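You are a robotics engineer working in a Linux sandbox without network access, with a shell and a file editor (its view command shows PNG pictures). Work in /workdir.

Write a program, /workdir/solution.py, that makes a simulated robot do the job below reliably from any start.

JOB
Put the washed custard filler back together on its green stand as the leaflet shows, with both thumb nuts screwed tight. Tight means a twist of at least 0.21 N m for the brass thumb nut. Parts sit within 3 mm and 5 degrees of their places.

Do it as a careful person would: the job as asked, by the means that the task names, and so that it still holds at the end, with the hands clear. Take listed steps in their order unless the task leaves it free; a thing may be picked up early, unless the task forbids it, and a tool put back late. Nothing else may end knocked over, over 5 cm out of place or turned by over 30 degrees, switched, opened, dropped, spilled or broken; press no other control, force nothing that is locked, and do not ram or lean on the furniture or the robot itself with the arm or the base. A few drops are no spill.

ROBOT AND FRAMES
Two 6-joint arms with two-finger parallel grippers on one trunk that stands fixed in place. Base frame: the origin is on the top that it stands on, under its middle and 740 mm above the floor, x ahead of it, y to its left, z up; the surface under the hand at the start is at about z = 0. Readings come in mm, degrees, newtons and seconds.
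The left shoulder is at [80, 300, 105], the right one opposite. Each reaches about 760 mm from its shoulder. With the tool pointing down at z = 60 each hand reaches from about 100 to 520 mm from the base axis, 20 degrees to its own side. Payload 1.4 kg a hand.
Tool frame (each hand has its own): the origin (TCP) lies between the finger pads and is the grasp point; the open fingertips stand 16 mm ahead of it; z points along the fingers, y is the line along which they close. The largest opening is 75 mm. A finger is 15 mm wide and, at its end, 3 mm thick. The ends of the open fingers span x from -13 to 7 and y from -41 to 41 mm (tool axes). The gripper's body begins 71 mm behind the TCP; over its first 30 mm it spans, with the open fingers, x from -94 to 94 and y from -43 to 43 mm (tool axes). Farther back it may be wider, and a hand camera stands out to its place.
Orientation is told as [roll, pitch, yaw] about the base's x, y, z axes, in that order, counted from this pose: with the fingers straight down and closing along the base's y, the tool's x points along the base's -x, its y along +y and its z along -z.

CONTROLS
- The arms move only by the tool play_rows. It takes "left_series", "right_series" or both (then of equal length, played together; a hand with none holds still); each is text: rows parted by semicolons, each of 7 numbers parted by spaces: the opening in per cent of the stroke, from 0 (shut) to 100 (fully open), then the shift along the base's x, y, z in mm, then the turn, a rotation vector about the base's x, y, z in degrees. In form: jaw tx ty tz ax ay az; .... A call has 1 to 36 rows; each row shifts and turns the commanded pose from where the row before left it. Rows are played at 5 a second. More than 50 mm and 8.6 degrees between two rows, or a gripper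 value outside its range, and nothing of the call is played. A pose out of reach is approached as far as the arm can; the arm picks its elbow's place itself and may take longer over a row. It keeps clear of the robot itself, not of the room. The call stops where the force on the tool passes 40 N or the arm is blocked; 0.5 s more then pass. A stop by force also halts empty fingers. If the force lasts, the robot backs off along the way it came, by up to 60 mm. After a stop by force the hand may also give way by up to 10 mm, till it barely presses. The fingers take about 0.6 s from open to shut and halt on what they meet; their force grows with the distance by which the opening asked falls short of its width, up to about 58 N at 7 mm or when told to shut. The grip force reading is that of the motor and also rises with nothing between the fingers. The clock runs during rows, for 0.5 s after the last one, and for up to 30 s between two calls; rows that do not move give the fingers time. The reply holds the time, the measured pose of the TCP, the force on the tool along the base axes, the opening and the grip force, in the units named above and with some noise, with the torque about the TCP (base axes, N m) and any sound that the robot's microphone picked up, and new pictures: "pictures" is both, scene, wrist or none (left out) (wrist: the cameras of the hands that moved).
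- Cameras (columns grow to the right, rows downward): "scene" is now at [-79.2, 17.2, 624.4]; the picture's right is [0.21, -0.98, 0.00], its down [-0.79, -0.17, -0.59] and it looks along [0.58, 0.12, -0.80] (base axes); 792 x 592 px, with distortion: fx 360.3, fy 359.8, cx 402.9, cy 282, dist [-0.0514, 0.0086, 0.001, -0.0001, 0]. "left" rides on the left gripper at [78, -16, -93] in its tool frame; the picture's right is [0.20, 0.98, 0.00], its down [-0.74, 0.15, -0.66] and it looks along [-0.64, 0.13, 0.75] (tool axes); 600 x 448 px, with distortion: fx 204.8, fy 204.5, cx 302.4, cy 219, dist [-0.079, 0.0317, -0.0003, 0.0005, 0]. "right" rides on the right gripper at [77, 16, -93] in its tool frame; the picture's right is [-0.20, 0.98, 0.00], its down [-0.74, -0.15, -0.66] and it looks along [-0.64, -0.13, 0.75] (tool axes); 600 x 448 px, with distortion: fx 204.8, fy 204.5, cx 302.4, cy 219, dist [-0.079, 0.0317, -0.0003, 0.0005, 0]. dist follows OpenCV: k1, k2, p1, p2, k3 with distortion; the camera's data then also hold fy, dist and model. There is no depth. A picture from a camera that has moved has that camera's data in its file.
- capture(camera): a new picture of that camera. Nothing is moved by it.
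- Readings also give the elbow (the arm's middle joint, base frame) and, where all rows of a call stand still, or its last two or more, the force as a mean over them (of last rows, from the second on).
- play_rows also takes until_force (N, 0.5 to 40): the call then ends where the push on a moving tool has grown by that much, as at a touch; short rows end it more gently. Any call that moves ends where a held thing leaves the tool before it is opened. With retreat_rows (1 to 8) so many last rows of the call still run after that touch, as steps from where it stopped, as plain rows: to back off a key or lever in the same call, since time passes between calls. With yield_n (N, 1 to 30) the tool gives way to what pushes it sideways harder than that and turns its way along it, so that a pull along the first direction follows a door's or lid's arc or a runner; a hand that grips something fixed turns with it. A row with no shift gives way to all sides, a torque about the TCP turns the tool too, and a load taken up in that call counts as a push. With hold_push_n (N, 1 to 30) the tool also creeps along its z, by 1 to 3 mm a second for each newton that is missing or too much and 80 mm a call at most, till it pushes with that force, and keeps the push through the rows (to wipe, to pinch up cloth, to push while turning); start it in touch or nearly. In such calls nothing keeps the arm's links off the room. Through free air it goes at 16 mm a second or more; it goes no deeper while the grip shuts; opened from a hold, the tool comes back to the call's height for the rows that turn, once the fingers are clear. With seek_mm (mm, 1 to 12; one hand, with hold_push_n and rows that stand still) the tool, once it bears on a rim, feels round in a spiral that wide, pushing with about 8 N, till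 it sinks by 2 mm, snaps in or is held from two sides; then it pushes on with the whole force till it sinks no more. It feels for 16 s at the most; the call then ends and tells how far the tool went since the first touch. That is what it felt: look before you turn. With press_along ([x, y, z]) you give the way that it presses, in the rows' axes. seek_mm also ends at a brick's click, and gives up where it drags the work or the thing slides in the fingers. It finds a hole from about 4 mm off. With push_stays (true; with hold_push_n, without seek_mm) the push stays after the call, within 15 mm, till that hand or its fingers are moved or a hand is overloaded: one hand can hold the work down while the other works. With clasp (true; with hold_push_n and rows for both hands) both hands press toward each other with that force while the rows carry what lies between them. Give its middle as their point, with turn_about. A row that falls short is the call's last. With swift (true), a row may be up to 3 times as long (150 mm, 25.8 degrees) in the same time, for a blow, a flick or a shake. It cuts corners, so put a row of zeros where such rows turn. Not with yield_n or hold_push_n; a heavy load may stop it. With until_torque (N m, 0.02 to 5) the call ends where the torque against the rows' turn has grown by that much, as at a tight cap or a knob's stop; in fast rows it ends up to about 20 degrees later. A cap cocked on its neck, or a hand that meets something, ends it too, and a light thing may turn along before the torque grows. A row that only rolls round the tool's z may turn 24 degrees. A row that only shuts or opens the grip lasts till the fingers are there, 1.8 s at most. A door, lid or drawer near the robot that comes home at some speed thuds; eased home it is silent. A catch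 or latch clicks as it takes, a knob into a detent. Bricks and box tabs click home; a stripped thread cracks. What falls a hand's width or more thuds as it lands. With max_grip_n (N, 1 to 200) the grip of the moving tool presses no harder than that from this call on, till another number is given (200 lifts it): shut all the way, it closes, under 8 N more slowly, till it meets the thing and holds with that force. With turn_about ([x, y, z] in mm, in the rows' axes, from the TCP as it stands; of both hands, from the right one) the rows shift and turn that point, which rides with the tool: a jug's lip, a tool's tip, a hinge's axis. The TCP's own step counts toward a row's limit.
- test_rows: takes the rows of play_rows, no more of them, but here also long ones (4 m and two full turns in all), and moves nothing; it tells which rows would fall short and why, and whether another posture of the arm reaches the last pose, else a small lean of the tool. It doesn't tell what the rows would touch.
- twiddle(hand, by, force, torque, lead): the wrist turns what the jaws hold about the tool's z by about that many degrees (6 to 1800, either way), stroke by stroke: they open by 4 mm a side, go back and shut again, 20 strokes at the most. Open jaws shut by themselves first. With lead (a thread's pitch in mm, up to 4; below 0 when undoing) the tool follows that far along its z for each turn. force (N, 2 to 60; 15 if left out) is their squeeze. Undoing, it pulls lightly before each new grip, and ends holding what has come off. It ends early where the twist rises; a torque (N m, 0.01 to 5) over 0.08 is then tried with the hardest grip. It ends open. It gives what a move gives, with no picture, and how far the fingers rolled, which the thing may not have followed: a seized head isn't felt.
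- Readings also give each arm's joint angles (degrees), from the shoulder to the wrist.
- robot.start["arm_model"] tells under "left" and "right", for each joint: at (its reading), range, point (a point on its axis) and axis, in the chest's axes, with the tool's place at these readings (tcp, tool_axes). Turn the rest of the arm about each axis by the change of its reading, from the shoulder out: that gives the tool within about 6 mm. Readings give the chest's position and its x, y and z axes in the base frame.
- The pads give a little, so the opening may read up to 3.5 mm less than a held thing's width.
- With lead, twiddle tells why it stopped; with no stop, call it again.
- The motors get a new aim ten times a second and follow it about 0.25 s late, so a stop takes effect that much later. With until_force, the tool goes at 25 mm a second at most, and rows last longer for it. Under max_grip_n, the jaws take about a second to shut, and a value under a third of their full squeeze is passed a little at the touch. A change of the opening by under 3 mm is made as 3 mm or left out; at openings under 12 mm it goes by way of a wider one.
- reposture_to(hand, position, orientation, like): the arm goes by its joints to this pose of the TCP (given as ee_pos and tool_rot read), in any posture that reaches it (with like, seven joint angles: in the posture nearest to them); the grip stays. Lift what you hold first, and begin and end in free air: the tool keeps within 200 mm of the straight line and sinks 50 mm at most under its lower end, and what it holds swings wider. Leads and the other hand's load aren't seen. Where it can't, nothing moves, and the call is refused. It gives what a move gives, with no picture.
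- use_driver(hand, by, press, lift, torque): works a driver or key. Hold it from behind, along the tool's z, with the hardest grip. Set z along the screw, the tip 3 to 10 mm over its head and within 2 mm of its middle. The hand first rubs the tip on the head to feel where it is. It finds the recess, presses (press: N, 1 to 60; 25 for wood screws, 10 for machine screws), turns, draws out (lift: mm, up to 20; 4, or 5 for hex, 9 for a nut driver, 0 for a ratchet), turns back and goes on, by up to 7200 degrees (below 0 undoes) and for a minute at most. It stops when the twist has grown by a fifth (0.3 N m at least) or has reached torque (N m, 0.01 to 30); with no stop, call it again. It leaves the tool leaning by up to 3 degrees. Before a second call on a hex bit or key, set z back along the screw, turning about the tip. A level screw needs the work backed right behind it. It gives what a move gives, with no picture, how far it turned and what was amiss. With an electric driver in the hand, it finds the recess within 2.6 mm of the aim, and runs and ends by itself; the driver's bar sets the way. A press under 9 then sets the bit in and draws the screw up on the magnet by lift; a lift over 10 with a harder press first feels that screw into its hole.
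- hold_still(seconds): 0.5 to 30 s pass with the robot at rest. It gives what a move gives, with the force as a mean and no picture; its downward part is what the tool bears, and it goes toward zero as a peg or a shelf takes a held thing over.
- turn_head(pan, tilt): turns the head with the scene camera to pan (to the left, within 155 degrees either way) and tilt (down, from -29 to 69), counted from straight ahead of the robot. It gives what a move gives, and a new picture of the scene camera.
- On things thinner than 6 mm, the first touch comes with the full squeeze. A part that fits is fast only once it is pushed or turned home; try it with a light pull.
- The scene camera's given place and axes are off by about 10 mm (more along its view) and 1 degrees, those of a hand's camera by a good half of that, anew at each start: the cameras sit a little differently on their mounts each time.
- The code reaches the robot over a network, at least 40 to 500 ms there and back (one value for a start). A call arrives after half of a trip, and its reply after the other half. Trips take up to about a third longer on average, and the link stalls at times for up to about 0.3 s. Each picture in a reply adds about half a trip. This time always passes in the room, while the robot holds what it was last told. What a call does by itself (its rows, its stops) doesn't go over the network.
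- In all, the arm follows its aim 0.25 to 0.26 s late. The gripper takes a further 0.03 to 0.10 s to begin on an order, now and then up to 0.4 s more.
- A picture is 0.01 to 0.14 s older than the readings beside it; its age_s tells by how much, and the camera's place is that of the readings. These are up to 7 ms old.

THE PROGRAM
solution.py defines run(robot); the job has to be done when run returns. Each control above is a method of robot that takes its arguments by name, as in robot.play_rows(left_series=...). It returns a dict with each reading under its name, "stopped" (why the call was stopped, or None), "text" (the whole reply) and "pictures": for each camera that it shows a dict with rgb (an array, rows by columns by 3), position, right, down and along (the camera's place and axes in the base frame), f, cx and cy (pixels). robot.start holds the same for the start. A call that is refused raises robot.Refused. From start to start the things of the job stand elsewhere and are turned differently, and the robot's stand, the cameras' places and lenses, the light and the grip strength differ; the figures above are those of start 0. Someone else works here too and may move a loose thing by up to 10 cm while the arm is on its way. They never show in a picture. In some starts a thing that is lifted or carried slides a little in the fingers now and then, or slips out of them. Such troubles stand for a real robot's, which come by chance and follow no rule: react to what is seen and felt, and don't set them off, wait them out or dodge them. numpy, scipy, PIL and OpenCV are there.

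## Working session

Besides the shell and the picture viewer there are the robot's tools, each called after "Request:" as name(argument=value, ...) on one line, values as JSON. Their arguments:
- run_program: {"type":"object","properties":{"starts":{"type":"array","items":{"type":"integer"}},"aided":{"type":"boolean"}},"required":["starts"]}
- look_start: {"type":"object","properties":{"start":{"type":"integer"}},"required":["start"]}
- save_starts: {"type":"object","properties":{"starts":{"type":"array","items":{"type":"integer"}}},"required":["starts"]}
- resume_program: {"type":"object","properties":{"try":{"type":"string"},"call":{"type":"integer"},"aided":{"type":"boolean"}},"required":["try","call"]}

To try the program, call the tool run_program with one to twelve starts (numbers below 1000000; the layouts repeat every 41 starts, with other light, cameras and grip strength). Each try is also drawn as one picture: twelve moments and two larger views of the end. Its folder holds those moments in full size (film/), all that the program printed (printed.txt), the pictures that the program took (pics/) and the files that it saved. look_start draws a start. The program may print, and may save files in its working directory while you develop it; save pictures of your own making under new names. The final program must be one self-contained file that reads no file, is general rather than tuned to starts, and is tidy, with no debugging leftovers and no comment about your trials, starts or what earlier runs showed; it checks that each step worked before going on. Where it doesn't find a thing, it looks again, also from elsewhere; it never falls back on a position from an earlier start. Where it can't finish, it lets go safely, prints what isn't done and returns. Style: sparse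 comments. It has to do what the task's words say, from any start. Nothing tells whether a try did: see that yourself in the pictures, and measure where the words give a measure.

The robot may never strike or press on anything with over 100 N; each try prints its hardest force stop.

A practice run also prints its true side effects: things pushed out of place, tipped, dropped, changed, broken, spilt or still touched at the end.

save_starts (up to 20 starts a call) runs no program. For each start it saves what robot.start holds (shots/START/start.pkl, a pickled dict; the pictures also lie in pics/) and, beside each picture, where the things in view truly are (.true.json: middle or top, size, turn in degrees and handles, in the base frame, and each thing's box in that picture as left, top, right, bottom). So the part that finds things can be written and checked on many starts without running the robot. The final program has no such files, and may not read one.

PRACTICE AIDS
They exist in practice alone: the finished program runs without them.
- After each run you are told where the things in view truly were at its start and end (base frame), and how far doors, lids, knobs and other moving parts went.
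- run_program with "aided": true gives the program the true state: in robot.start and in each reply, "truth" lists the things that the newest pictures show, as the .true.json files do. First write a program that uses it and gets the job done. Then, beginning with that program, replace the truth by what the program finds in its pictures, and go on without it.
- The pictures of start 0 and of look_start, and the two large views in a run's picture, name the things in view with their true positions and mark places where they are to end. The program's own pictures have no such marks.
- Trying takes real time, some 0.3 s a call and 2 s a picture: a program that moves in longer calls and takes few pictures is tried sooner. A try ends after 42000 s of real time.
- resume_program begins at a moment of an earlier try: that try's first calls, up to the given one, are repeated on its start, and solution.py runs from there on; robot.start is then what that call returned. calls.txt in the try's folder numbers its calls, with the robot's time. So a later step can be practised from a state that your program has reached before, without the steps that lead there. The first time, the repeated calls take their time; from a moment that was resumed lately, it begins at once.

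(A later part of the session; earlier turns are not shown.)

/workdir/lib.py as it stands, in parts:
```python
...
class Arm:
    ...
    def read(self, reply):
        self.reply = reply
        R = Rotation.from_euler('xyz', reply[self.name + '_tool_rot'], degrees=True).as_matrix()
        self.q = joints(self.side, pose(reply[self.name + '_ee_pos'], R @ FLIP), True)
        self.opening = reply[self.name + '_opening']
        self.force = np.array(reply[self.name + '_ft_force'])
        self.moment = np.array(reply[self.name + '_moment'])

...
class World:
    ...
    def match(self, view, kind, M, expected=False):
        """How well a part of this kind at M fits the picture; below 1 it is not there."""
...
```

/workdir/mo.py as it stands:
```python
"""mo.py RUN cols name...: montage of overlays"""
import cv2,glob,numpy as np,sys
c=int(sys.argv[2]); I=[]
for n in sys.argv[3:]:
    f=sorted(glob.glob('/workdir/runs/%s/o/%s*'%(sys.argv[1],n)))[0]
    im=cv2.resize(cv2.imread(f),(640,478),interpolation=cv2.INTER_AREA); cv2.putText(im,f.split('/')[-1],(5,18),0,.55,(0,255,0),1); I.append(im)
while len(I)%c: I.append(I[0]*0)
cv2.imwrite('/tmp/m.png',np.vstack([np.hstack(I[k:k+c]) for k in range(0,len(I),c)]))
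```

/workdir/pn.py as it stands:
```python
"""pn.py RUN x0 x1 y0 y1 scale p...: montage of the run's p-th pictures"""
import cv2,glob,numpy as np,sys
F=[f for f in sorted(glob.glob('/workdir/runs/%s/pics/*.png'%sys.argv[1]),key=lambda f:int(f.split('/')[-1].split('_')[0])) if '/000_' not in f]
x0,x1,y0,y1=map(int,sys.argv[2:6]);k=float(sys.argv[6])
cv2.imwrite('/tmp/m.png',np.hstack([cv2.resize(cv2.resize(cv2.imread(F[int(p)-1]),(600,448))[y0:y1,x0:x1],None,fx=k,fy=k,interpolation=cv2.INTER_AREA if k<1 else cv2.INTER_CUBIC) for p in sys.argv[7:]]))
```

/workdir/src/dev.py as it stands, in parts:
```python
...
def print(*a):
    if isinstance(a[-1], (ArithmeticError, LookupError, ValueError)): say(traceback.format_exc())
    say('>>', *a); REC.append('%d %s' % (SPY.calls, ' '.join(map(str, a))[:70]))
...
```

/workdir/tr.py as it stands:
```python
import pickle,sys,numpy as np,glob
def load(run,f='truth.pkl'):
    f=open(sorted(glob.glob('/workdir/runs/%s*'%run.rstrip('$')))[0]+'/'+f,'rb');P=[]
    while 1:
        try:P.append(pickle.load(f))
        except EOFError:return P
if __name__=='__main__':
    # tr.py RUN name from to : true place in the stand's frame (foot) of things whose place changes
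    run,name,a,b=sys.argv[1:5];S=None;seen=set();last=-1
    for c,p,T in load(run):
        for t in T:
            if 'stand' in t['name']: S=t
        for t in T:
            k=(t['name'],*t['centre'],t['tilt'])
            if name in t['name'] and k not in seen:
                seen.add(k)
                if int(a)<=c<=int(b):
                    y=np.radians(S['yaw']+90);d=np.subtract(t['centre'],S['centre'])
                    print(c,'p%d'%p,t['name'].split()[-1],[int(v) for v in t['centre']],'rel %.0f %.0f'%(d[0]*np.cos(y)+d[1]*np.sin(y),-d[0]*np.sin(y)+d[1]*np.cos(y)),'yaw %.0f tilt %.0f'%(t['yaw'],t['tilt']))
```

View /tmp/m.png

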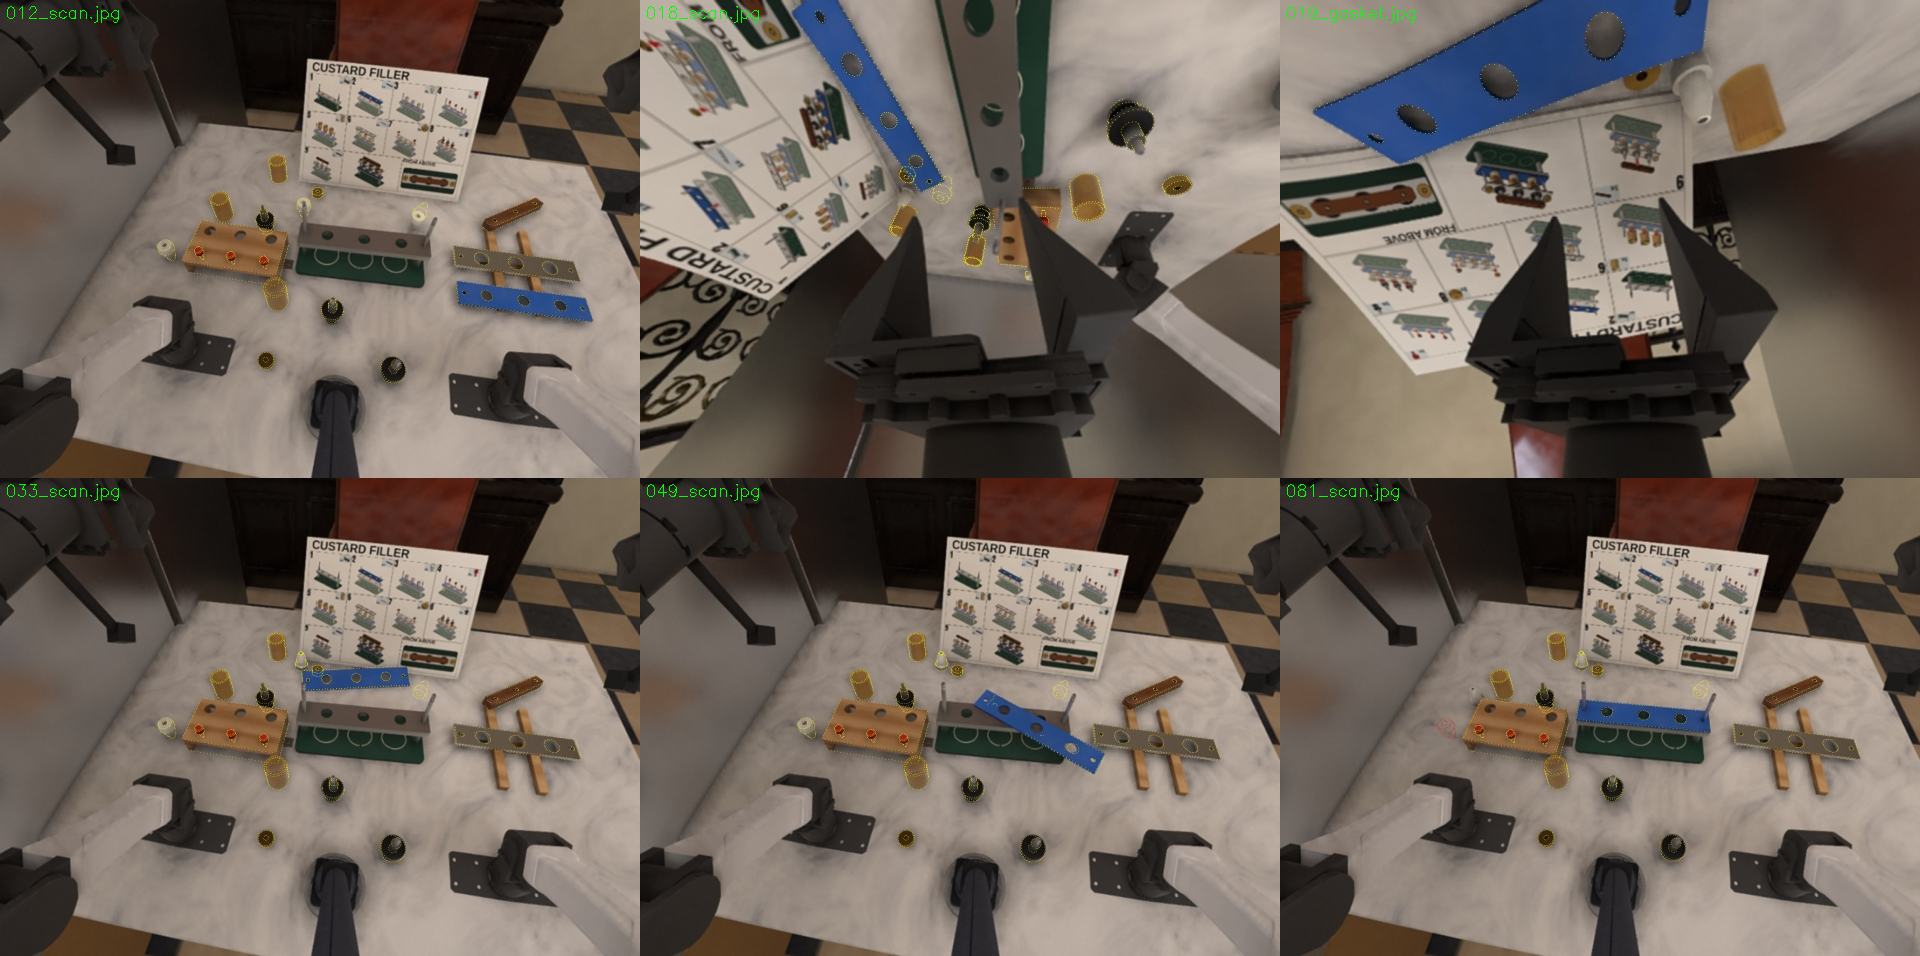

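```bash
cd /workdir && grep -n "FITS = " -B3 -A14 src/p6_plan.py; sed -n '23,33p;114,119p;133,138p' runs/081_start1015/calls.txt | cut -c1-260; grep -h "left the tool" -A1 runs/0[5-8]*/log.txt | grep ">>" | sed 's/.*>> //' | sort | uniq -c; grep -h "pick (" runs/0[5-8]*/log.txt | sed "s/.*pick ('\([a-z]*\)'.*/\1/" | sort | uniq -c
```

```text
6-# Width in the fingers, how low they reach on it, their squeeze, how far off its guides still catch it, and
7-# the height of its foot where it meets them, where it is let go and where it sits.
8-Fit = namedtuple('Fit', 'width reach squeeze catch entry release seat')
9:FITS = {
10-    'gasket': Fit(52, -3, 30, 1.2, STUD_TOP, 85, SHELF),
11-    'nozzle': Fit(32, 37.5, 25, 4, 84, 73, 48),
12-    'valve': Fit(18, 24.5, 25, 3.5, 99, 88, 77.3),
13-    'barrel': Fit(43, 38, 22, 3, 99, 84, 84),
14-    'plate': Fit(52, -4, 200, 1.2, STUD_TOP, BARREL_TOP, BARREL_TOP),
15-    'nut': Fit(28, 3.5, 30, 2, STUD_TOP, 159.5, 159.5),
16-    'piston': Fit(16, 53, 40, 2.3, 152, 118.6, 118.6),
17-    'bar': Fit(28, 2.5, 50, 2.3, 205.6, 188.1, 188.1),
18-}
19-Plan = namedtuple('Plan', 'cost arm grasp opening')
20-PITCH, THREAD_END = 1.25, 140
21-TILTS = (10, 17, 24, 31, 38, 45, 53)
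22-LEAN = 8
23-# How far parts may be tipped when they are put down, and the tilts that some of them then sink to.
23 127.5 s play_rows
24 129.7 s play_rows
25 131.9 s play_rows
26 140.4 s play_rows
27 141.6 s play_rows
28 144.5 s play_rows
29 147.0 s play_rows
30 147.8 s play_rows
31 148.6 s play_rows
32 150.2 s play_rows
33 152.2 s play_rows
114 453.9 s play_rows
115 456.2 s play_rows
116 458.4 s play_rows
117 467.0 s play_rows
118 467.8 s play_rows
119 468.6 s play_rows
133 529.4 s play_rows
134 531.8 s play_rows
135 534.2 s play_rows
136 536.6 s play_rows
137 537.4 s play_rows
138 538.2 s play_rows
     10 the bar is not in the fingers
      9 the barrel is not in the fingers
      5 the gasket is not in the fingers
      5 the nozzle is not in the fingers
      2 the nut is not in the fingers
      5 the piston is not in the fingers
      3 the plate is not in the fingers
      1 the right hand has met something
      1 the valve is not in the fingers
    116 bar
    272 barrel
    118 gasket
    309 nozzle
    208 nut
    214 piston
     91 plate
    273 valve
```

```bash
cd /workdir && python pn.py 081_start1015 0 600 0 448 1 14 15 16 && cp /tmp/m.png /tmp/m1.png && for f in runs/0[5-8]*/log.txt; do n=$(grep -c "left the tool" $f); [ $n -gt 0 ] && echo $(dirname $f | cut -d/ -f2) $(grep "left the tool" -A1 $f | grep ">>" | sed 's/\[\([0-9]*\).*>> the \([a-z]*\).*/\2@\1/' | tr '\n' ' '); done
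```

```text
054_start8 bar@622
055_start13 right@47
055_start24 barrel@210
055_start27 barrel@158 barrel@171 piston@509
055_start9 nut@253
058_start10 bar@794
058_start12 valve@151 plate@327
058_start3 bar@365
058_start51 bar@676
061_start12 nozzle@74
061_start20 barrel@153 barrel@185 barrel@220
061_start3 piston@501
062_start149 piston@510 bar@555
062_start152 bar@518
062_start153 piston@515
062_start154 bar@550
062_start156 barrel@152 plate@210
062_start157 gasket@31 gasket@52 plate@234 piston@572
062_start158 bar@509
066_start165 nozzle@60
066_start184 barrel@202 nut@279
068_start214 nozzle@325
071_start425 bar@608
071_start431 bar@708
081_start1015 gasket@29 gasket@117 gasket@136
081_start1019 nozzle@88 barrel@189
081_start1022 nozzle@85
```

View /tmp/m1.png

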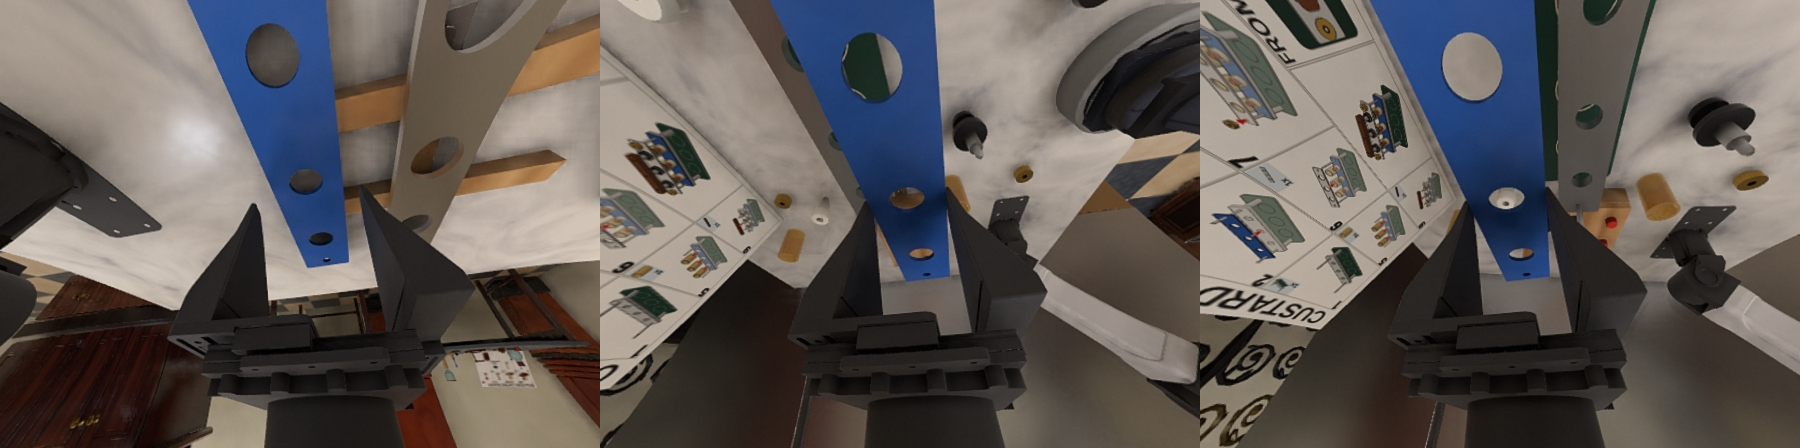

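```bash
cd /workdir && grep -n "checkpoint piston" -A40 runs/081_start1012/log.txt | cut -c1-200; echo; grep "fell short" -B4 -A3 runs/081_start1019/log.txt | cut -c1-260; echo; grep "fell short" -B3 -A2 runs/081_start1023/log.txt | cut -c1-260; cat pl.py
```

```text
121:[560 1429s p115] checkpoint piston
122-[571 1458s p118] pick ('bar', 'right', [488.0, -139.0, 0.0], '0/1')
123-[581 1485s p121] put_down None
124-[581 1485s p121] relay ('bar', True, [258.0, -60.0, 25.0], 0)
125-[591 1516s p123] pick ('bar', 'left', [260.0, -62.0, 16.0], '38/57')
126-[656 1676s p168] enter ('bar', False)
127-[666 1700s p170] put_down None
128-[679 1726s p171] push False
129-[695 1756s p173] push False
130-[710 1782s p175] push False
131-[713 1787s p176] >> the bar does not go in
132-[726 1818s p178] pick ('bar', 'right', [256.0, -63.0, 16.0], '-0/0')
133-[735 1837s p180] put_down None
134-[735 1837s p180] relay ('bar', True, [258.0, -60.0, 25.0], 0)
135-[744 1864s p183] pick ('bar', 'left', [258.0, -60.0, 17.0], '38/57')
136-[749 1881s p187] enter ('bar', array([-0.1,  0.5, -0. ]))
137-[751 1884s p187] push True
138-[754 1888s p188]    q bar True [0.84 0.71 0.66]
139-[754 1888s p188] on_seat ('bar', 0.0, -0.3)
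140-[754 1888s p188] checkpoint bar
141-[755 1893s p188] >> The filler is together and both nuts are tight.

[488 1414s p117] enter ('piston', array([0. , 0.1, 0. ]))
[497 1428s p117] push True
[500 1435s p118]    q piston True [0.76 0.78 0.66]
[500 1435s p118] on_seat ('piston', 76.0, -0.3)
[503 1448s p119] >> the right arm was stopped: it fell short
[513 1479s p122] pick ('piston', 'left', [521.0, 35.0, -1.0], '31')
[521 1504s p124] enter ('piston', array([ 0.7, -0.2,  0. ]))
[529 1516s p124] push True

[42 225s p29] lower [  0.    0.8 139.1]
[45 231s p30]    q gasket True [0.88 0.9  0.74]
[46 238s p31]    q gasket True [0.69 0.75 0.76]
[47 244s p32] >> the left arm was stopped: it fell short
[49 246s p33]    q gasket True [0.6  0.75 0.46]
[50 251s p34] >> the left arm was stopped: it fell short
[52 254s p35]    q gasket True [0.66 0.79 0.74]
[53 261s p36]    q gasket True [0.92 0.89 0.76]
from tr import load
import numpy as np,sys
np.set_printoptions(precision=1,suppress=True,linewidth=200)
for p in load(sys.argv[1],'plays.pkl'):
    if int(sys.argv[2])<=p['call']<=int(sys.argv[3]): print(p['call'],p['side'],p['held'],p['q'].round().astype(int),(p['aim']-p['q']),p['force'].round().astype(int),p['foot'][:3,3],p['ok'])
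```

```bash
cd /workdir && sed -n 1,30p runs/081_start1023/log.txt | cut -c1-160; python pl.py 081_start1023 26 56 | cut -c1-170; python pl.py 081_start1019 500 505 | cut -c1-170; python mo.py 081_start1023 3 029 030_seat 031_seat 033_seat 035_seat 036_seat
```

```text
[3 13s p1] scan head ['gasket', 'plate', 'rack', 'bar', 'valve', 'piston', 'barrel', 'nut', 'nozzle'] -> ['nut', 'nozzle'] 13.8s
[16 104s p12] scan head ['gasket', 'plate', 'rack', 'bar', 'valve', 'piston', 'barrel', 'nut', 'nozzle'] -> ['nut'] 13.7s
[16 104s p12] scan hand ['nut'] -> ['nut'] 0.0s
[16 104s p12] scan hand ['nut'] -> ['nut'] 0.0s
[16 104s p12] scan hand ['nut'] -> ['nut'] 0.0s
[16 104s p12] scan hand ['nut'] -> ['nut'] 0.0s
[16 104s p12] scan hand ['nut'] -> ['nut'] 0.0s
[16 104s p12] scan hand ['nut'] -> ['nut'] 0.0s
[16 104s p12] scan hand ['nut'] -> ['nut'] 0.0s
[16 104s p12] scan hand ['nut'] -> ['nut'] 0.0s
[16 104s p12] scan hand ['nut'] -> ['nut'] 0.0s
[16 104s p12] scan hand ['nut'] -> ['nut'] 0.0s
[17 121s p13] scan head ['nut'] -> ['nut'] 0.0s
[18 123s p14] scan head ['nut'] -> ['nut'] 0.0s
[19 125s p15] scan head ['nut'] -> ['nut'] 0.0s
[21 134s p16] scan hand ['nut'] -> [] 0.1s
[21 134s p16] parts [('gasket', 254, -59, 16, 1.6), ('plate', 344, -59, 16, 1.6), ('rack', 273, 553, -2, 1.6), ('bar', 444, -22, 11, 1.8), ('valve', 243, 481, 2
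[21 134s p16] checkpoint ready
[30 166s p19] pick ('gasket', 'left', [251.0, -62.0, 19.0], '-0/0')
[36 188s p23] enter ('gasket', array([-0. , -0.1, -0. ]))
[42 225s p29] lower [  0.    0.8 139.1]
[45 231s p30]    q gasket True [0.88 0.9  0.74]
[46 238s p31]    q gasket True [0.69 0.75 0.76]
[47 244s p32] >> the left arm was stopped: it fell short
[49 246s p33]    q gasket True [0.6  0.75 0.46]
[50 251s p34] >> the left arm was stopped: it fell short
[52 254s p35]    q gasket True [0.66 0.79 0.74]
[53 261s p36]    q gasket True [0.92 0.89 0.76]
[53 261s p36] on_seat ('gasket', 0.0, -0.1)
[53 261s p36] checkpoint gasket
26 1 None [ 66  41  64  73  89 -29] [ 0.4  1.4  0.7 -0.6  0.8  0.7] [-1  0  1] [ 48.  303.3  47.1] True
27 1 None [ 65  42  67  69  88 -29] [-0.4  1.3  0.4 -0.4 -0.6  0.6] [0 1 1] [ 48.4 304.   27.4] True
28 1 None [ 65  42  68  68  89 -29] [ 0.4  1.4  0.2 -0.2  0.7  0.5] [ 0 -1  2] [ 46.7 302.9  21.2] True
29 1 None [ 66  42  68  67  89 -28] [ 0.4  1.4  0.1 -0.1  0.5  0.4] [ 0 -1  4] [ 46.8 302.9  20.1] True
30 1 gasket [ 65  41  61  76  89 -29] [-0.2  1.5 -1.9  1.2 -0.  -0.1] [-2  4 -3] [ 46.1 300.8  56.1] True
31 1 gasket [ 21   8  80  82  92 -77] [-0.4 -1.2  0.6  0.7 -0.4  0.6] [ 3 -2  1] [-64.2   0.9 182.3] True
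32 1 gasket [ 33 -20 105  84  95 -65] [ 0.8 -0.7  0.7 -0.   1.1  0.9] [2 0 1] [ 67.1  -2.5 182.5] True
33 1 gasket [ 25  -4  93  82  92 -73] [-0.5  0.6 -1.2 -0.2 -0.6 -0.6] [-3  0 -3] [ -0.5   1.3 180.3] True
34 1 gasket [ 25  -3  94  82  92 -73] [ 0.5 -0.9  0.5 -0.6  0.8  0.5] [2 0 0] [  1.2  -1.7 173.5] True
35 1 gasket [ 25  -3  94  82  92 -73] [ 0.4 -1.   0.5 -0.5  0.9  0.6] [ 3 -1  1] [  0.5   0.9 172.2] True
36 1 gasket [ 24  -1  94  83  91 -74] [-0.2  0.6  0.7 -0.7 -0.5 -0.4] [-1 -1  1] [ -0.2  -0.3 160.7] True
37 1 gasket [ 23   1  95  82  89 -75] [-0.3  0.5 -0.6 -0.8 -0.3 -0.4] [-3  2 -2] [  0.6   0.4 151.1] True
38 1 gasket [ 23  -1  97  80  90 -75] [-0.7 -0.3  1.1 -0.7  0.1 -1.1] [ 1 -4  3] [ -0.1  -0.2 147.2] True
39 1 gasket [ 23  -1  99  79  89 -75] [ 0.  -0.2  1.1 -0.7 -1.   0.5] [2 0 5] [ -0.2   0.9 143.8] True
40 1 gasket [ 21  -2  99  79  86 -77] [-0.4 -0.4  1.8 -1.4 -0.9 -0.7] [ 0 -2  4] [ -0.2  -0.3 142.6] True
41 1 gasket [ 19  -2 100  78  82 -80] [ 0.3  1.4 -0.2 -1.  -0.6  0.8] [-3  0  4] [ -0.    1.2 139.6] True
42 1 gasket [ 15  -4 101  77  77 -83] [ 0.2  1.6  0.1 -1.2 -0.8  0.7] [-4  1  6] [ -0.    1.  138.6] True
43 1 gasket [ 15  -4 101  77  77 -83] [ 0.1  0.2  0.2 -0.4 -0.5  0.3] [-1  0  2] [  0.    1.1 139.3] True
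44 1 gasket [ 15  -4 101  77  77 -83] [ 0.1  0.2  0.2 -0.4 -0.5  0.3] [-1  1  0] [  0.    1.1 139.3] True
45 1 None [ 16  -6  93  83  78 -82] [ 0.5 -0.8 -0.7  0.5  0.7  0.7] [ 1  0 -1] [ -0.2  -0.1 185.2] True
46 1 None [ 52 -20 124  53 132  21] [ 0.3 -0.5  0.7 -2.2  0.3  1.8] [-1  1  2] [ 30.   48.9 135.9] True
47 1 None [  1 -47 139  35  64  19] [-1.3  0.1  1.5 -0.4  2.5 -1.1] [-1 -3  4] [ 31.9  37.4 163.4] True
48 1 None [  1 -47 139  35  64  19] [-0.1  0.1  0.4 -0.3  0.8 -0.5] [-1  0  2] [ 31.1  35.8 163.6] True
49 1 None [  1 -47 139  35  64  19] [-0.2  0.2  0.4 -0.3  0.7 -0.6] [-1  0  1] [ 31.2  36.1 163.6] True
50 1 None [ 29 -19 115  58 100  17] [-0.9  3.9  2.4 -8.3  7.4 -3.7] [-16  -3  20] [ 30.7  45.7 140.9] True
51 1 None [ 29 -20 115  59 100  17] [-0.4  1.   0.7 -0.8  0.7 -0.4] [-3 -1  7] [ 28.7  44.7 144. ] True
52 1 None [ 29 -20 115  59 100  17] [-0.4  1.   0.7 -0.8  0.7 -0.4] [-3 -2  5] [ 28.7  44.7 144. ] True
53 1 None [-20  -7 111  59  61 -50] [-0.4  0.6  0.8 -0.6 -0.5 -0.5] [ 0 -1  2] [ -19.9 -103.9  123.4] True
54 1 None [ 5 30 65 73 91  0] [ 0.2  0.8 -0.3  0.   0.4  0.6] [-4  0 -3] [-146.6  -44.2  117. ] True
55 1 None [ 4 28 74 65 90  0] [-0.6 -1.7  1.2 -1.2 -1.  -0.9] [ 4 -1  1] [-143.3  -44.4   89.5] True
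56 1 None [ 4 29 77 62 91  1] [ 0.8  1.   0.7 -0.4  0.9  0.4] [0 2 1] [-144.3  -45.7   71.2] True
500 1 None [18  9 68 79 86 -7] [-0.   1.  -0.9  1.  -0.1 -0.1] [-3  1 -2] [  3.   73.2 233.9] True
501 1 None [  1 -43  90  41  91   1] [-0.8 -0.2  0.6 -1.1 -0.6  0.8] [-1  0  2] [-87.8 192.3 468.9] True
502 -1 None [ 34  52  30  61  83 -10] [ 0.5 -2.5  5.6 -2.5 -0.2 -1.2] [-5 -4 -2] [134.8 -87.4 134.8] True
503 -1 None [ 31  52  30  62  72 -24] [-0.3 -2.1  5.2 -2.2 -0.8 -1.3] [0 0 1] [137.9 -89.8 143.3] True
504 -1 None [ 31  53  23  64  72 -24] [-0.1 -2.7  6.7 -3.  -0.2 -0.3] [-4 -2  0] [142.9 -89.  164.1] True
505 -1 None [ -1 -43  90  44  91  -1] [-0.2 -0.3  0.1 -0.7  0.8  0.1] [0 0 2] [-128.2 -409.6  470.5] True
```

View /tmp/m.png

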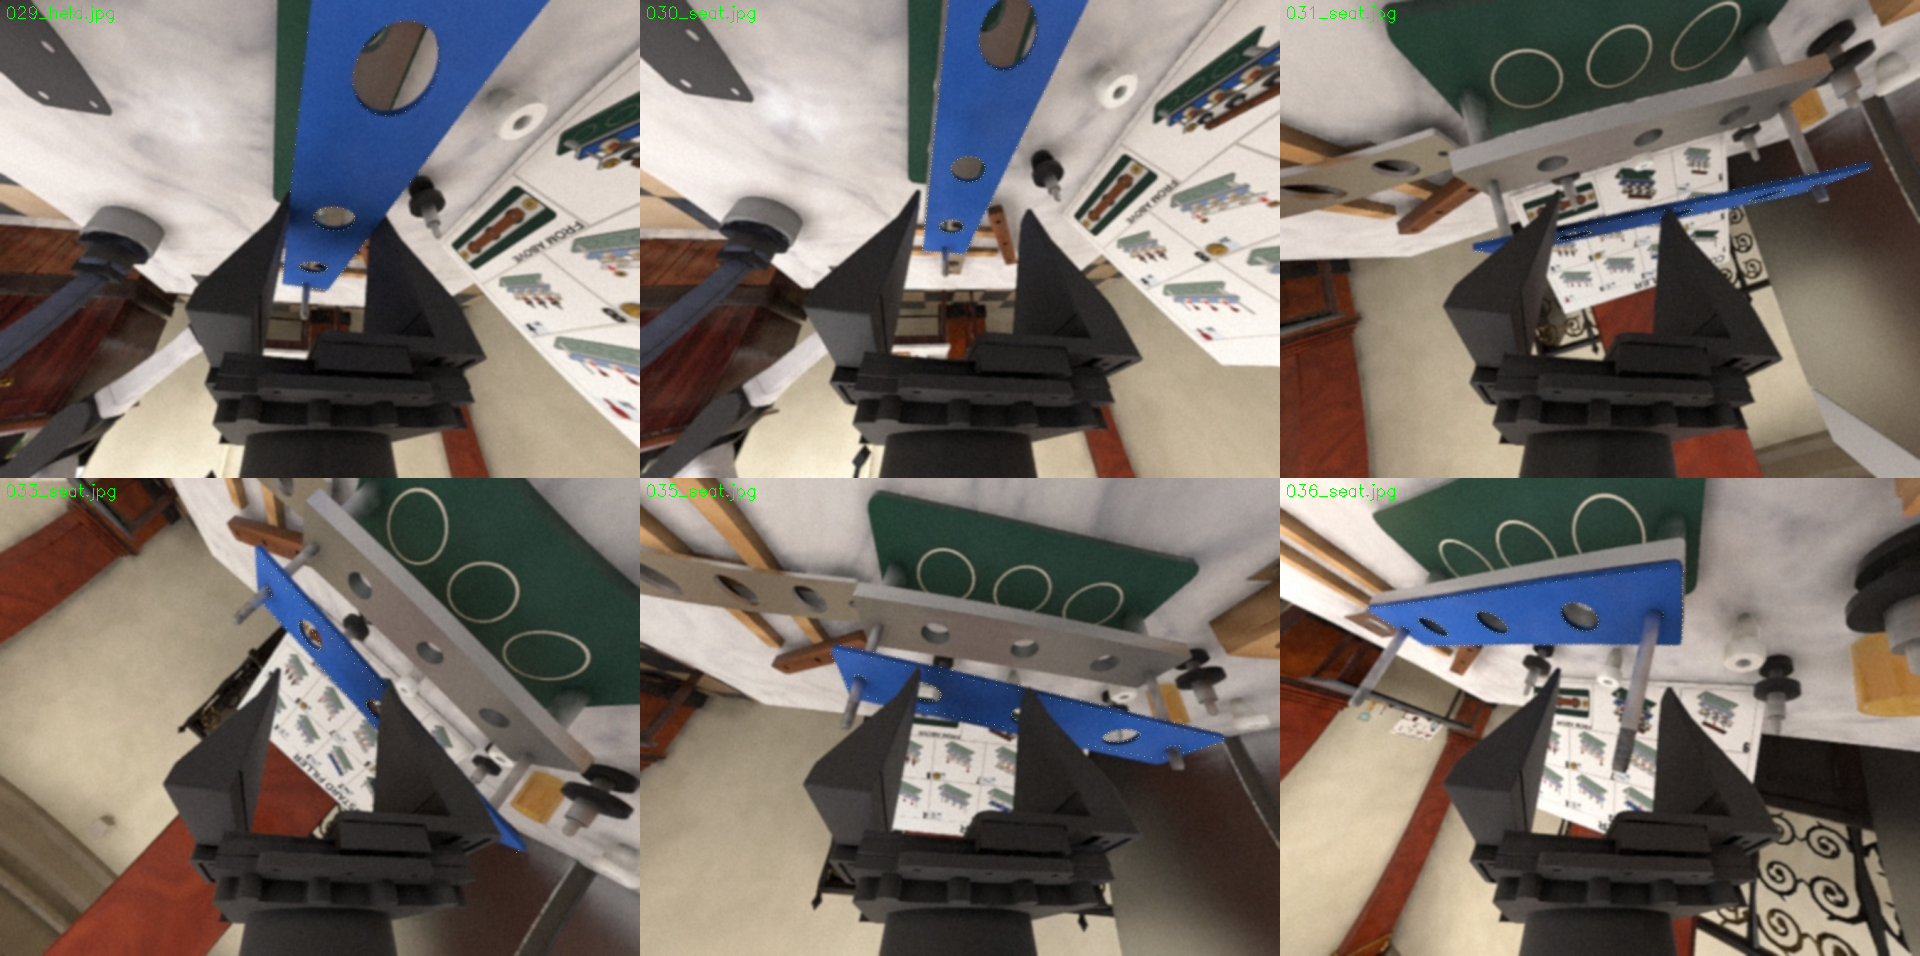

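```bash
cd /workdir && cat > lw.py <<'EOF'
import glob,re,sys,collections
R=collections.defaultdict(list)
for f in sorted(glob.glob('/workdir/runs/%s*/log.txt'%sys.argv[1])):
    L=open(f).read().split('\n'); e=None
    for l in L:
        m=re.match(r"\[(\d+).*enter \('(gasket|plate)', array",l)
        if m: e=(int(m[1]),m[2])
        m=re.match(r"\[(\d+).*lower \[(.*)\]",l)
        if m and e:
            z=float(m[2].split()[-1]); n=int(m[1])-e[0]; R[e[1]].append(n)
            if z>(88 if e[1]=='gasket' else 148.5) or n>(9 if e[1]=='gasket' else 4): print(f.split('/')[-2],e,n,z)
            e=None
for k,v in R.items(): print(k,sorted(collections.Counter(v).items()))
EOF
python lw.py '0[5-8]'; cat tr.py; grep -h "is not right down" runs/0[5-8]*/log.txt | sed 's/.*>> //' | sort | uniq -c
```

```text
050_start16 (32, 'gasket') 10 84.6
050_start16 (243, 'plate') 5 147.3
050_start6 (29, 'gasket') 10 93.2
054_start13 (41, 'gasket') 11 87.1
054_start19 (220, 'plate') 5 146.8
054_start6 (28, 'gasket') 12 87.9
055_start1 (33, 'gasket') 6 149.5
055_start23 (29, 'gasket') 10 85.2
058_start12 (37, 'gasket') 11 87.5
058_start16 (94, 'gasket') 11 90.9
061_start16 (37, 'gasket') 11 87.0
062_start155 (29, 'gasket') 7 145.5
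062_start158 (30, 'gasket') 12 90.9
063_start145 (41, 'gasket') 11 87.6
081_start1016 (304, 'plate') 6 147.9
081_start1022 (34, 'gasket') 11 88.7
081_start1023 (36, 'gasket') 6 139.1
gasket [(4, 1), (5, 14), (6, 42), (7, 21), (8, 7), (9, 4), (10, 3), (11, 6), (12, 2)]
plate [(1, 3), (2, 60), (3, 9), (4, 7), (5, 2), (6, 1)]
import pickle,sys,numpy as np,glob
def load(run,f='truth.pkl'):
    f=open(sorted(glob.glob('/workdir/runs/%s*'%run.rstrip('$')))[0]+'/'+f,'rb');P=[]
    while 1:
        try:P.append(pickle.load(f))
        except EOFError:return P
if __name__=='__main__':
    # tr.py RUN name from to : true place in the stand's frame (foot) of things whose place changes
    run,name,a,b=sys.argv[1:5];S=None;seen=set();last=-1
    for c,p,T in load(run):
        for t in T:
            if 'stand' in t['name']: S=t
        for t in T:
            k=(t['name'],*t['centre'],t['tilt'])
            if name in t['name'] and k not in seen:
                seen.add(k)
                if int(a)<=c<=int(b):
                    y=np.radians(S['yaw']+90);d=np.subtract(t['centre'],S['centre'])
                    print(c,'p%d'%p,t['name'].split()[-1],[int(v) for v in t['centre']],'rel %.0f %.0f'%(d[0]*np.cos(y)+d[1]*np.sin(y),-d[0]*np.sin(y)+d[1]*np.cos(y)),'yaw %.0f tilt %.0f'%(t['yaw'],t['tilt']))
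      1 the gasket is not right down
```

```bash
cd /workdir && cat > ends.py <<'EOF'
from tr import load
import numpy as np,sys
np.set_printoptions(precision=1,suppress=True,linewidth=200)
h=float(sys.argv[4]) if len(sys.argv)>4 else 122
for p in load(sys.argv[1],'plays.pkl'):
    if int(sys.argv[2])<=p['call']<=int(sys.argv[3]):
        F=p['foot']; print(p['call'],p['held'],p['q'].round().astype(int),p['force'].round().astype(int),F@[0,-h,0,1],F@[0,h,0,1],'roll %.1f'%np.degrees(F[2,0]))
EOF
python ends.py 081_start1023 34 44; echo; python ends.py 081_start1012 592 660 76 | awk 'NR%1==0' | cut -c1-150 | head -40
```

```text
34 gasket [ 25  -3  94  82  92 -73] [2 0 0] [  0.3 120.3 173.3   1. ] [   2.2 -123.7  173.6    1. ] roll 5.1
35 gasket [ 25  -3  94  82  92 -73] [ 3 -1  1] [  0.9 122.9 172.3   1. ] [   0.  -121.1  172.2    1. ] roll 4.8
36 gasket [ 24  -1  94  83  91 -74] [-1 -1  1] [  0.4 121.7 160.9   1. ] [  -0.7 -122.3  160.6    1. ] roll 1.8
37 gasket [ 23   1  95  82  89 -75] [-3  2 -2] [  1.2 122.4 151.8   1. ] [   0.1 -121.6  150.5    1. ] roll -0.5
38 gasket [ 23  -1  97  80  90 -75] [ 1 -4  3] [  0.3 121.8 146.2   1. ] [  -0.5 -122.2  148.3    1. ] roll 1.2
39 gasket [ 23  -1  99  79  89 -75] [2 0 5] [  0.7 122.9 143.8   1. ] [  -1.1 -121.1  143.8    1. ] roll 1.3
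40 gasket [ 21  -2  99  79  86 -77] [ 0 -2  4] [  0.2 121.7 142.7   1. ] [  -0.6 -122.3  142.5    1. ] roll 1.0
41 gasket [ 19  -2 100  78  82 -80] [-3  0  4] [  0.9 123.2 140.5   1. ] [  -0.9 -120.8  138.7    1. ] roll 1.0
42 gasket [ 15  -4 101  77  77 -83] [-4  1  6] [  0.6 123.  139.2   1. ] [  -0.7 -120.9  138.     1. ] roll 1.2
43 gasket [ 15  -4 101  77  77 -83] [-1  0  2] [  0.4 122.6 128.3   1. ] [  -0.4 -120.4  150.2    1. ] roll 0.9
44 gasket [ 15  -4 101  77  77 -83] [-1  1  0] [  0.4 122.6 128.3   1. ] [  -0.4 -120.4  150.2    1. ] roll 0.9

592 bar [ 13 -11  92  82  58 -65] [ 0  0 -2] [-65.5  72.8 220.2   1. ] [-65.3 -79.2 220.7   1. ] roll -4.9
593 bar [  6  12  69  81  57 -74] [-2  0 -5] [ 63.   77.9 220.2   1. ] [ 63.7 -74.  219.3   1. ] roll -9.1
594 bar [ 12   3  78  83  61 -68] [2 0 2] [ -1.1  75.9 220.5   1. ] [  0.1 -76.1 220.1   1. ] roll -9.2
595 bar [ 12   4  79  83  60 -68] [3 1 2] [ -0.7  76.6 211.1   1. ] [ -0.5 -75.4 211.    1. ] roll -7.3
596 bar [ 11   4  80  82  59 -69] [-1  1  6] [  0.4  75.9 205.2   1. ] [  0.9 -76.  206.2   1. ] roll -6.5
597 bar [ 11   4  80  82  58 -69] [ 0  1 11] [  1.   75.2 204.4   1. ] [  1.  -76.7 206.5   1. ] roll -6.5
598 bar [ 11   4  78  83  59 -69] [ 0  1 -2] [  3.9  78.9 215.    1. ] [  4.  -73.1 216.1   1. ] roll -10.7
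599 bar [ 12   3  80  82  59 -67] [2 0 1] [ -0.7  75.3 210.8   1. ] [  0.6 -76.7 211.2   1. ] roll -9.7
600 bar [ 11   4  80  82  58 -69] [ 0 -2  5] [  1.8  75.7 203.7   1. ] [  1.5 -76.3 205.    1. ] roll -9.0
601 bar [ 11   4  80  82  58 -68] [0 2 9] [  2.2  74.8 203.4   1. ] [  1.5 -77.2 205.2   1. ] roll -9.1
602 bar [ 12   4  79  83  59 -69] [-1  1 -2] [  3.   75.2 213.4   1. ] [  1.9 -76.8 214.4   1. ] roll -10.6
603 bar [ 12   3  80  82  59 -68] [3 0 1] [ -1.9  74.9 211.2   1. ] [ -1.8 -77.1 210.7   1. ] roll -10.0
604 bar [ 11   3  80  83  59 -68] [3 1 2] [  0.8  77.3 210.3   1. ] [  1.1 -74.7 210.8   1. ] roll -10.0
605 bar [ 11   4  81  82  58 -68] [-1 -1  5] [ -0.7  75.7 203.7   1. ] [ -0.8 -76.3 204.6   1. ] roll -8.9
606 bar [ 11   4  81  82  57 -68] [-3  0  6] [ -0.3  75.7 201.8   1. ] [  0.3 -76.3 204.9   1. ] roll -8.5
607 bar [ 11   3  79  83  57 -68] [ 0  0 -2] [ -0.8  77.1 214.4   1. ] [  0.1 -74.9 215.8   1. ] roll -10.9
608 bar [ 11   3  80  83  57 -68] [4 2 2] [ -1.5  76.9 209.7   1. ] [ -1.3 -75.1 210.    1. ] roll -9.9
609 bar [ 10   4  81  83  56 -69] [-1 -1  8] [ -0.6  76.3 203.5   1. ] [ -1.  -75.7 204.8   1. ] roll -8.8
610 bar [ 11   4  81  82  56 -69] [ 0  3 11] [ -0.3  75.3 202.9   1. ] [ -0.9 -76.7 205.    1. ] roll -9.0
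611 bar [ 11   2  80  82  57 -69] [ 0  1 -2] [ -0.8  74.9 214.5   1. ] [ -1.9 -77.1 216.2   1. ] roll -11.6
612 bar [ 11   3  80  83  57 -68] [3 1 1] [ -3.6  75.6 209.6   1. ] [ -3.7 -76.4 210.    1. ] roll -9.7
613 bar [ 11   3  80  83  57 -69] [3 1 2] [ -2.3  76.7 211.4   1. ] [ -2.8 -75.3 210.8   1. ] roll -10.0
614 bar [ 10   4  81  82  56 -69] [-1  0  4] [ -0.3  75.7 204.    1. ] [ -0.7 -76.3 204.7   1. ] roll -9.1
615 bar [ 10   4  81  83  56 -69] [-1  0  6] [ -0.   75.7 203.6   1. ] [ -0.3 -76.3 204.8   1. ] roll -8.9
616 bar [ 11   3  80  82  57 -69] [ 0  1 -2] [  2.6  76.9 211.7   1. ] [  3.2 -75.1 212.2   1. ] roll -11.0
617 bar [ 11   3  80  83  57 -68] [3 1 2] [ -1.8  76.7 210.6   1. ] [ -0.9 -75.3 210.8   1. ] roll -10.0
618 bar [ 10   4  81  83  56 -69] [-2  0  4] [ -0.4  77.6 203.2   1. ] [ -0.5 -74.4 204.8   1. ] roll -9.0
619 bar [ 10   4  81  83  56 -69] [0 2 7] [  0.   76.9 203.2   1. ] [ -0.6 -75.1 205.4   1. ] roll -9.0
620 bar [ 10   3  79  83  56 -69] [ 0  0 -2] [  2.7  77.6 215.3   1. ] [  2.7 -74.4 217.4   1. ] roll -11.7
621 bar [ 10   3  80  83  57 -69] [3 0 2] [ -2.1  77.7 211.    1. ] [ -1.3 -74.3 211.    1. ] roll -9.9
622 bar [ 11   4  80  83  57 -68] [3 0 2] [ -2.6  74.4 209.9   1. ] [ -2.5 -77.6 209.9   1. ] roll -9.6
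623 bar [ 10   4  81  82  56 -69] [1 0 5] [ -1.2  74.6 204.    1. ] [ -1.5 -77.4 204.6   1. ] roll -9.0
624 bar [ 10   4  81  82  55 -69] [0 2 9] [ -1.2  74.3 202.9   1. ] [ -1.1 -77.7 204.8   1. ] roll -8.9
625 bar [ 11   3  80  82  56 -68] [ 0  1 -1] [  0.2  72.9 213.8   1. ] [ -0.7 -79.1 215.    1. ] roll -11.8
626 bar [ 10   3  80  84  56 -69] [3 0 1] [ -3.8  77.7 211.7   1. ] [ -3.  -74.3 211.2   1. ] roll -10.0
627 bar [ 10   4  81  83  55 -69] [1 0 7] [ -1.   76.  203.3   1. ] [ -1.  -76.  204.6   1. ] roll -9.3
628 bar [ 10   4  81  83  55 -69] [ 1  1 11] [ -0.5  75.4 202.8   1. ] [ -1.  -76.6 205.    1. ] roll -9.3
629 bar [ 10   3  80  82  55 -69] [ 0  1 -2] [  1.5  75.  213.9   1. ] [  0.7 -77.  216.4   1. ] roll -11.8
630 bar [ 10   4  80  84  56 -69] [3 0 1] [ -1.5  78.4 209.9   1. ] [ -1.6 -73.6 210.2   1. ] roll -9.9
631 bar [  9   4  81  83  54 -70] [0 0 7] [ -1.2  76.1 202.5   1. ] [ -1.5 -75.9 204.9   1. ] roll -9.3
```

```bash
cd /workdir && grep -l "is not right down" runs/0[5-8]*/log.txt; grep -h "gasket is not right down" -B6 -A12 runs/0[5-8]*/log.txt | cut -c1-170; python mo.py 081_start1012 3 126_held 127_held 128_held 140_held 186_held 187_held; python ends.py 081_start1012 745 752 76
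```

```text
runs/058_start16/log.txt
[94 330s p46] enter ('gasket', array([-0.1, -0.1, -0. ]))
[105 386s p53] lower [ 0.3 -2.4 90.9]
[108 391s p54]    q gasket True [0.93 0.88 0.57]
[109 398s p55]    q gasket True [0.82 0.87 0.9 ]
[110 403s p56]    q gasket True [0.95 0.89 0.88]
[110 403s p56] on_seat ('gasket', 0.0, 5.8)
[110 403s p56] >> the gasket is not right down
[121 435s p59] pick ('gasket', 'left', [348.0, 212.0, 87.0], '-17/31')
[122 437s p60] >> the left arm was stopped: it fell short
[123 439s p60] >> a straight move is out of reach
[124 441s p60] >> a straight move is out of reach
[125 442s p60] >> a straight move is out of reach
[126 444s p60] >> a straight move is out of reach
[127 445s p60] >> a straight move is out of reach
[128 447s p60] >> a straight move is out of reach
[129 448s p60] >> a straight move is out of reach
[130 450s p60] >> a straight move is out of reach
[130 450s p60] >> Giving up: too many tries have failed
[130 450s p60] >> no free way for the left arm
745 bar [ 13 -12  92  82  58 -65] [ 2 -1  1] [-66.6  75.6 220.4   1. ] [-66.6 -76.4 220.7   1. ] roll -4.9
746 bar [  6  12  69  81  57 -74] [-3  0 -2] [ 64.7  76.  219.1   1. ] [ 64.9 -76.  218.    1. ] roll -8.3
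747 bar [  9   1  81  82  57 -71] [2 1 1] [ -1.7  75.9 219.2   1. ] [ -2.2 -76.1 219.4   1. ] roll -5.1
748 bar [  8   2  81  83  56 -71] [2 0 2] [ -1.   75.8 210.9   1. ] [ -0.2 -76.2 211.5   1. ] roll -2.4
749 bar [  8   4  82  83  55 -72] [-1  0  1] [  0.2  77.3 196.9   1. ] [ -0.3 -74.7 195.8   1. ] roll 0.2
750 bar [  8   3  85  81  55 -71] [2 0 1] [ -1.9  76.2 188.6   1. ] [ -1.2 -75.8 188.    1. ] roll 0.5
751 bar [  8   3  86  80  55 -71] [2 0 4] [ -1.7  76.7 187.8   1. ] [ -0.6 -75.3 188.1   1. ] roll -0.2
752 bar [  8   3  86  80  55 -71] [1 0 2] [ -1.6  76.8 187.9   1. ] [ -0.6 -75.2 188.2   1. ] roll -0.2Traceback (most recent call last):
  File "/workdir/mo.py", line 5, in <module>
    f=sorted(glob.glob('/workdir/runs/%s/o/%s*'%(sys.argv[1],n)))[0]
      ~~~~~~~~~~~~~~~~~~~~~~~~~~~~~~~~~~~~~~~~~~~~~~~~~~~~~~~~~~~^^^
IndexError: list index out of range
```

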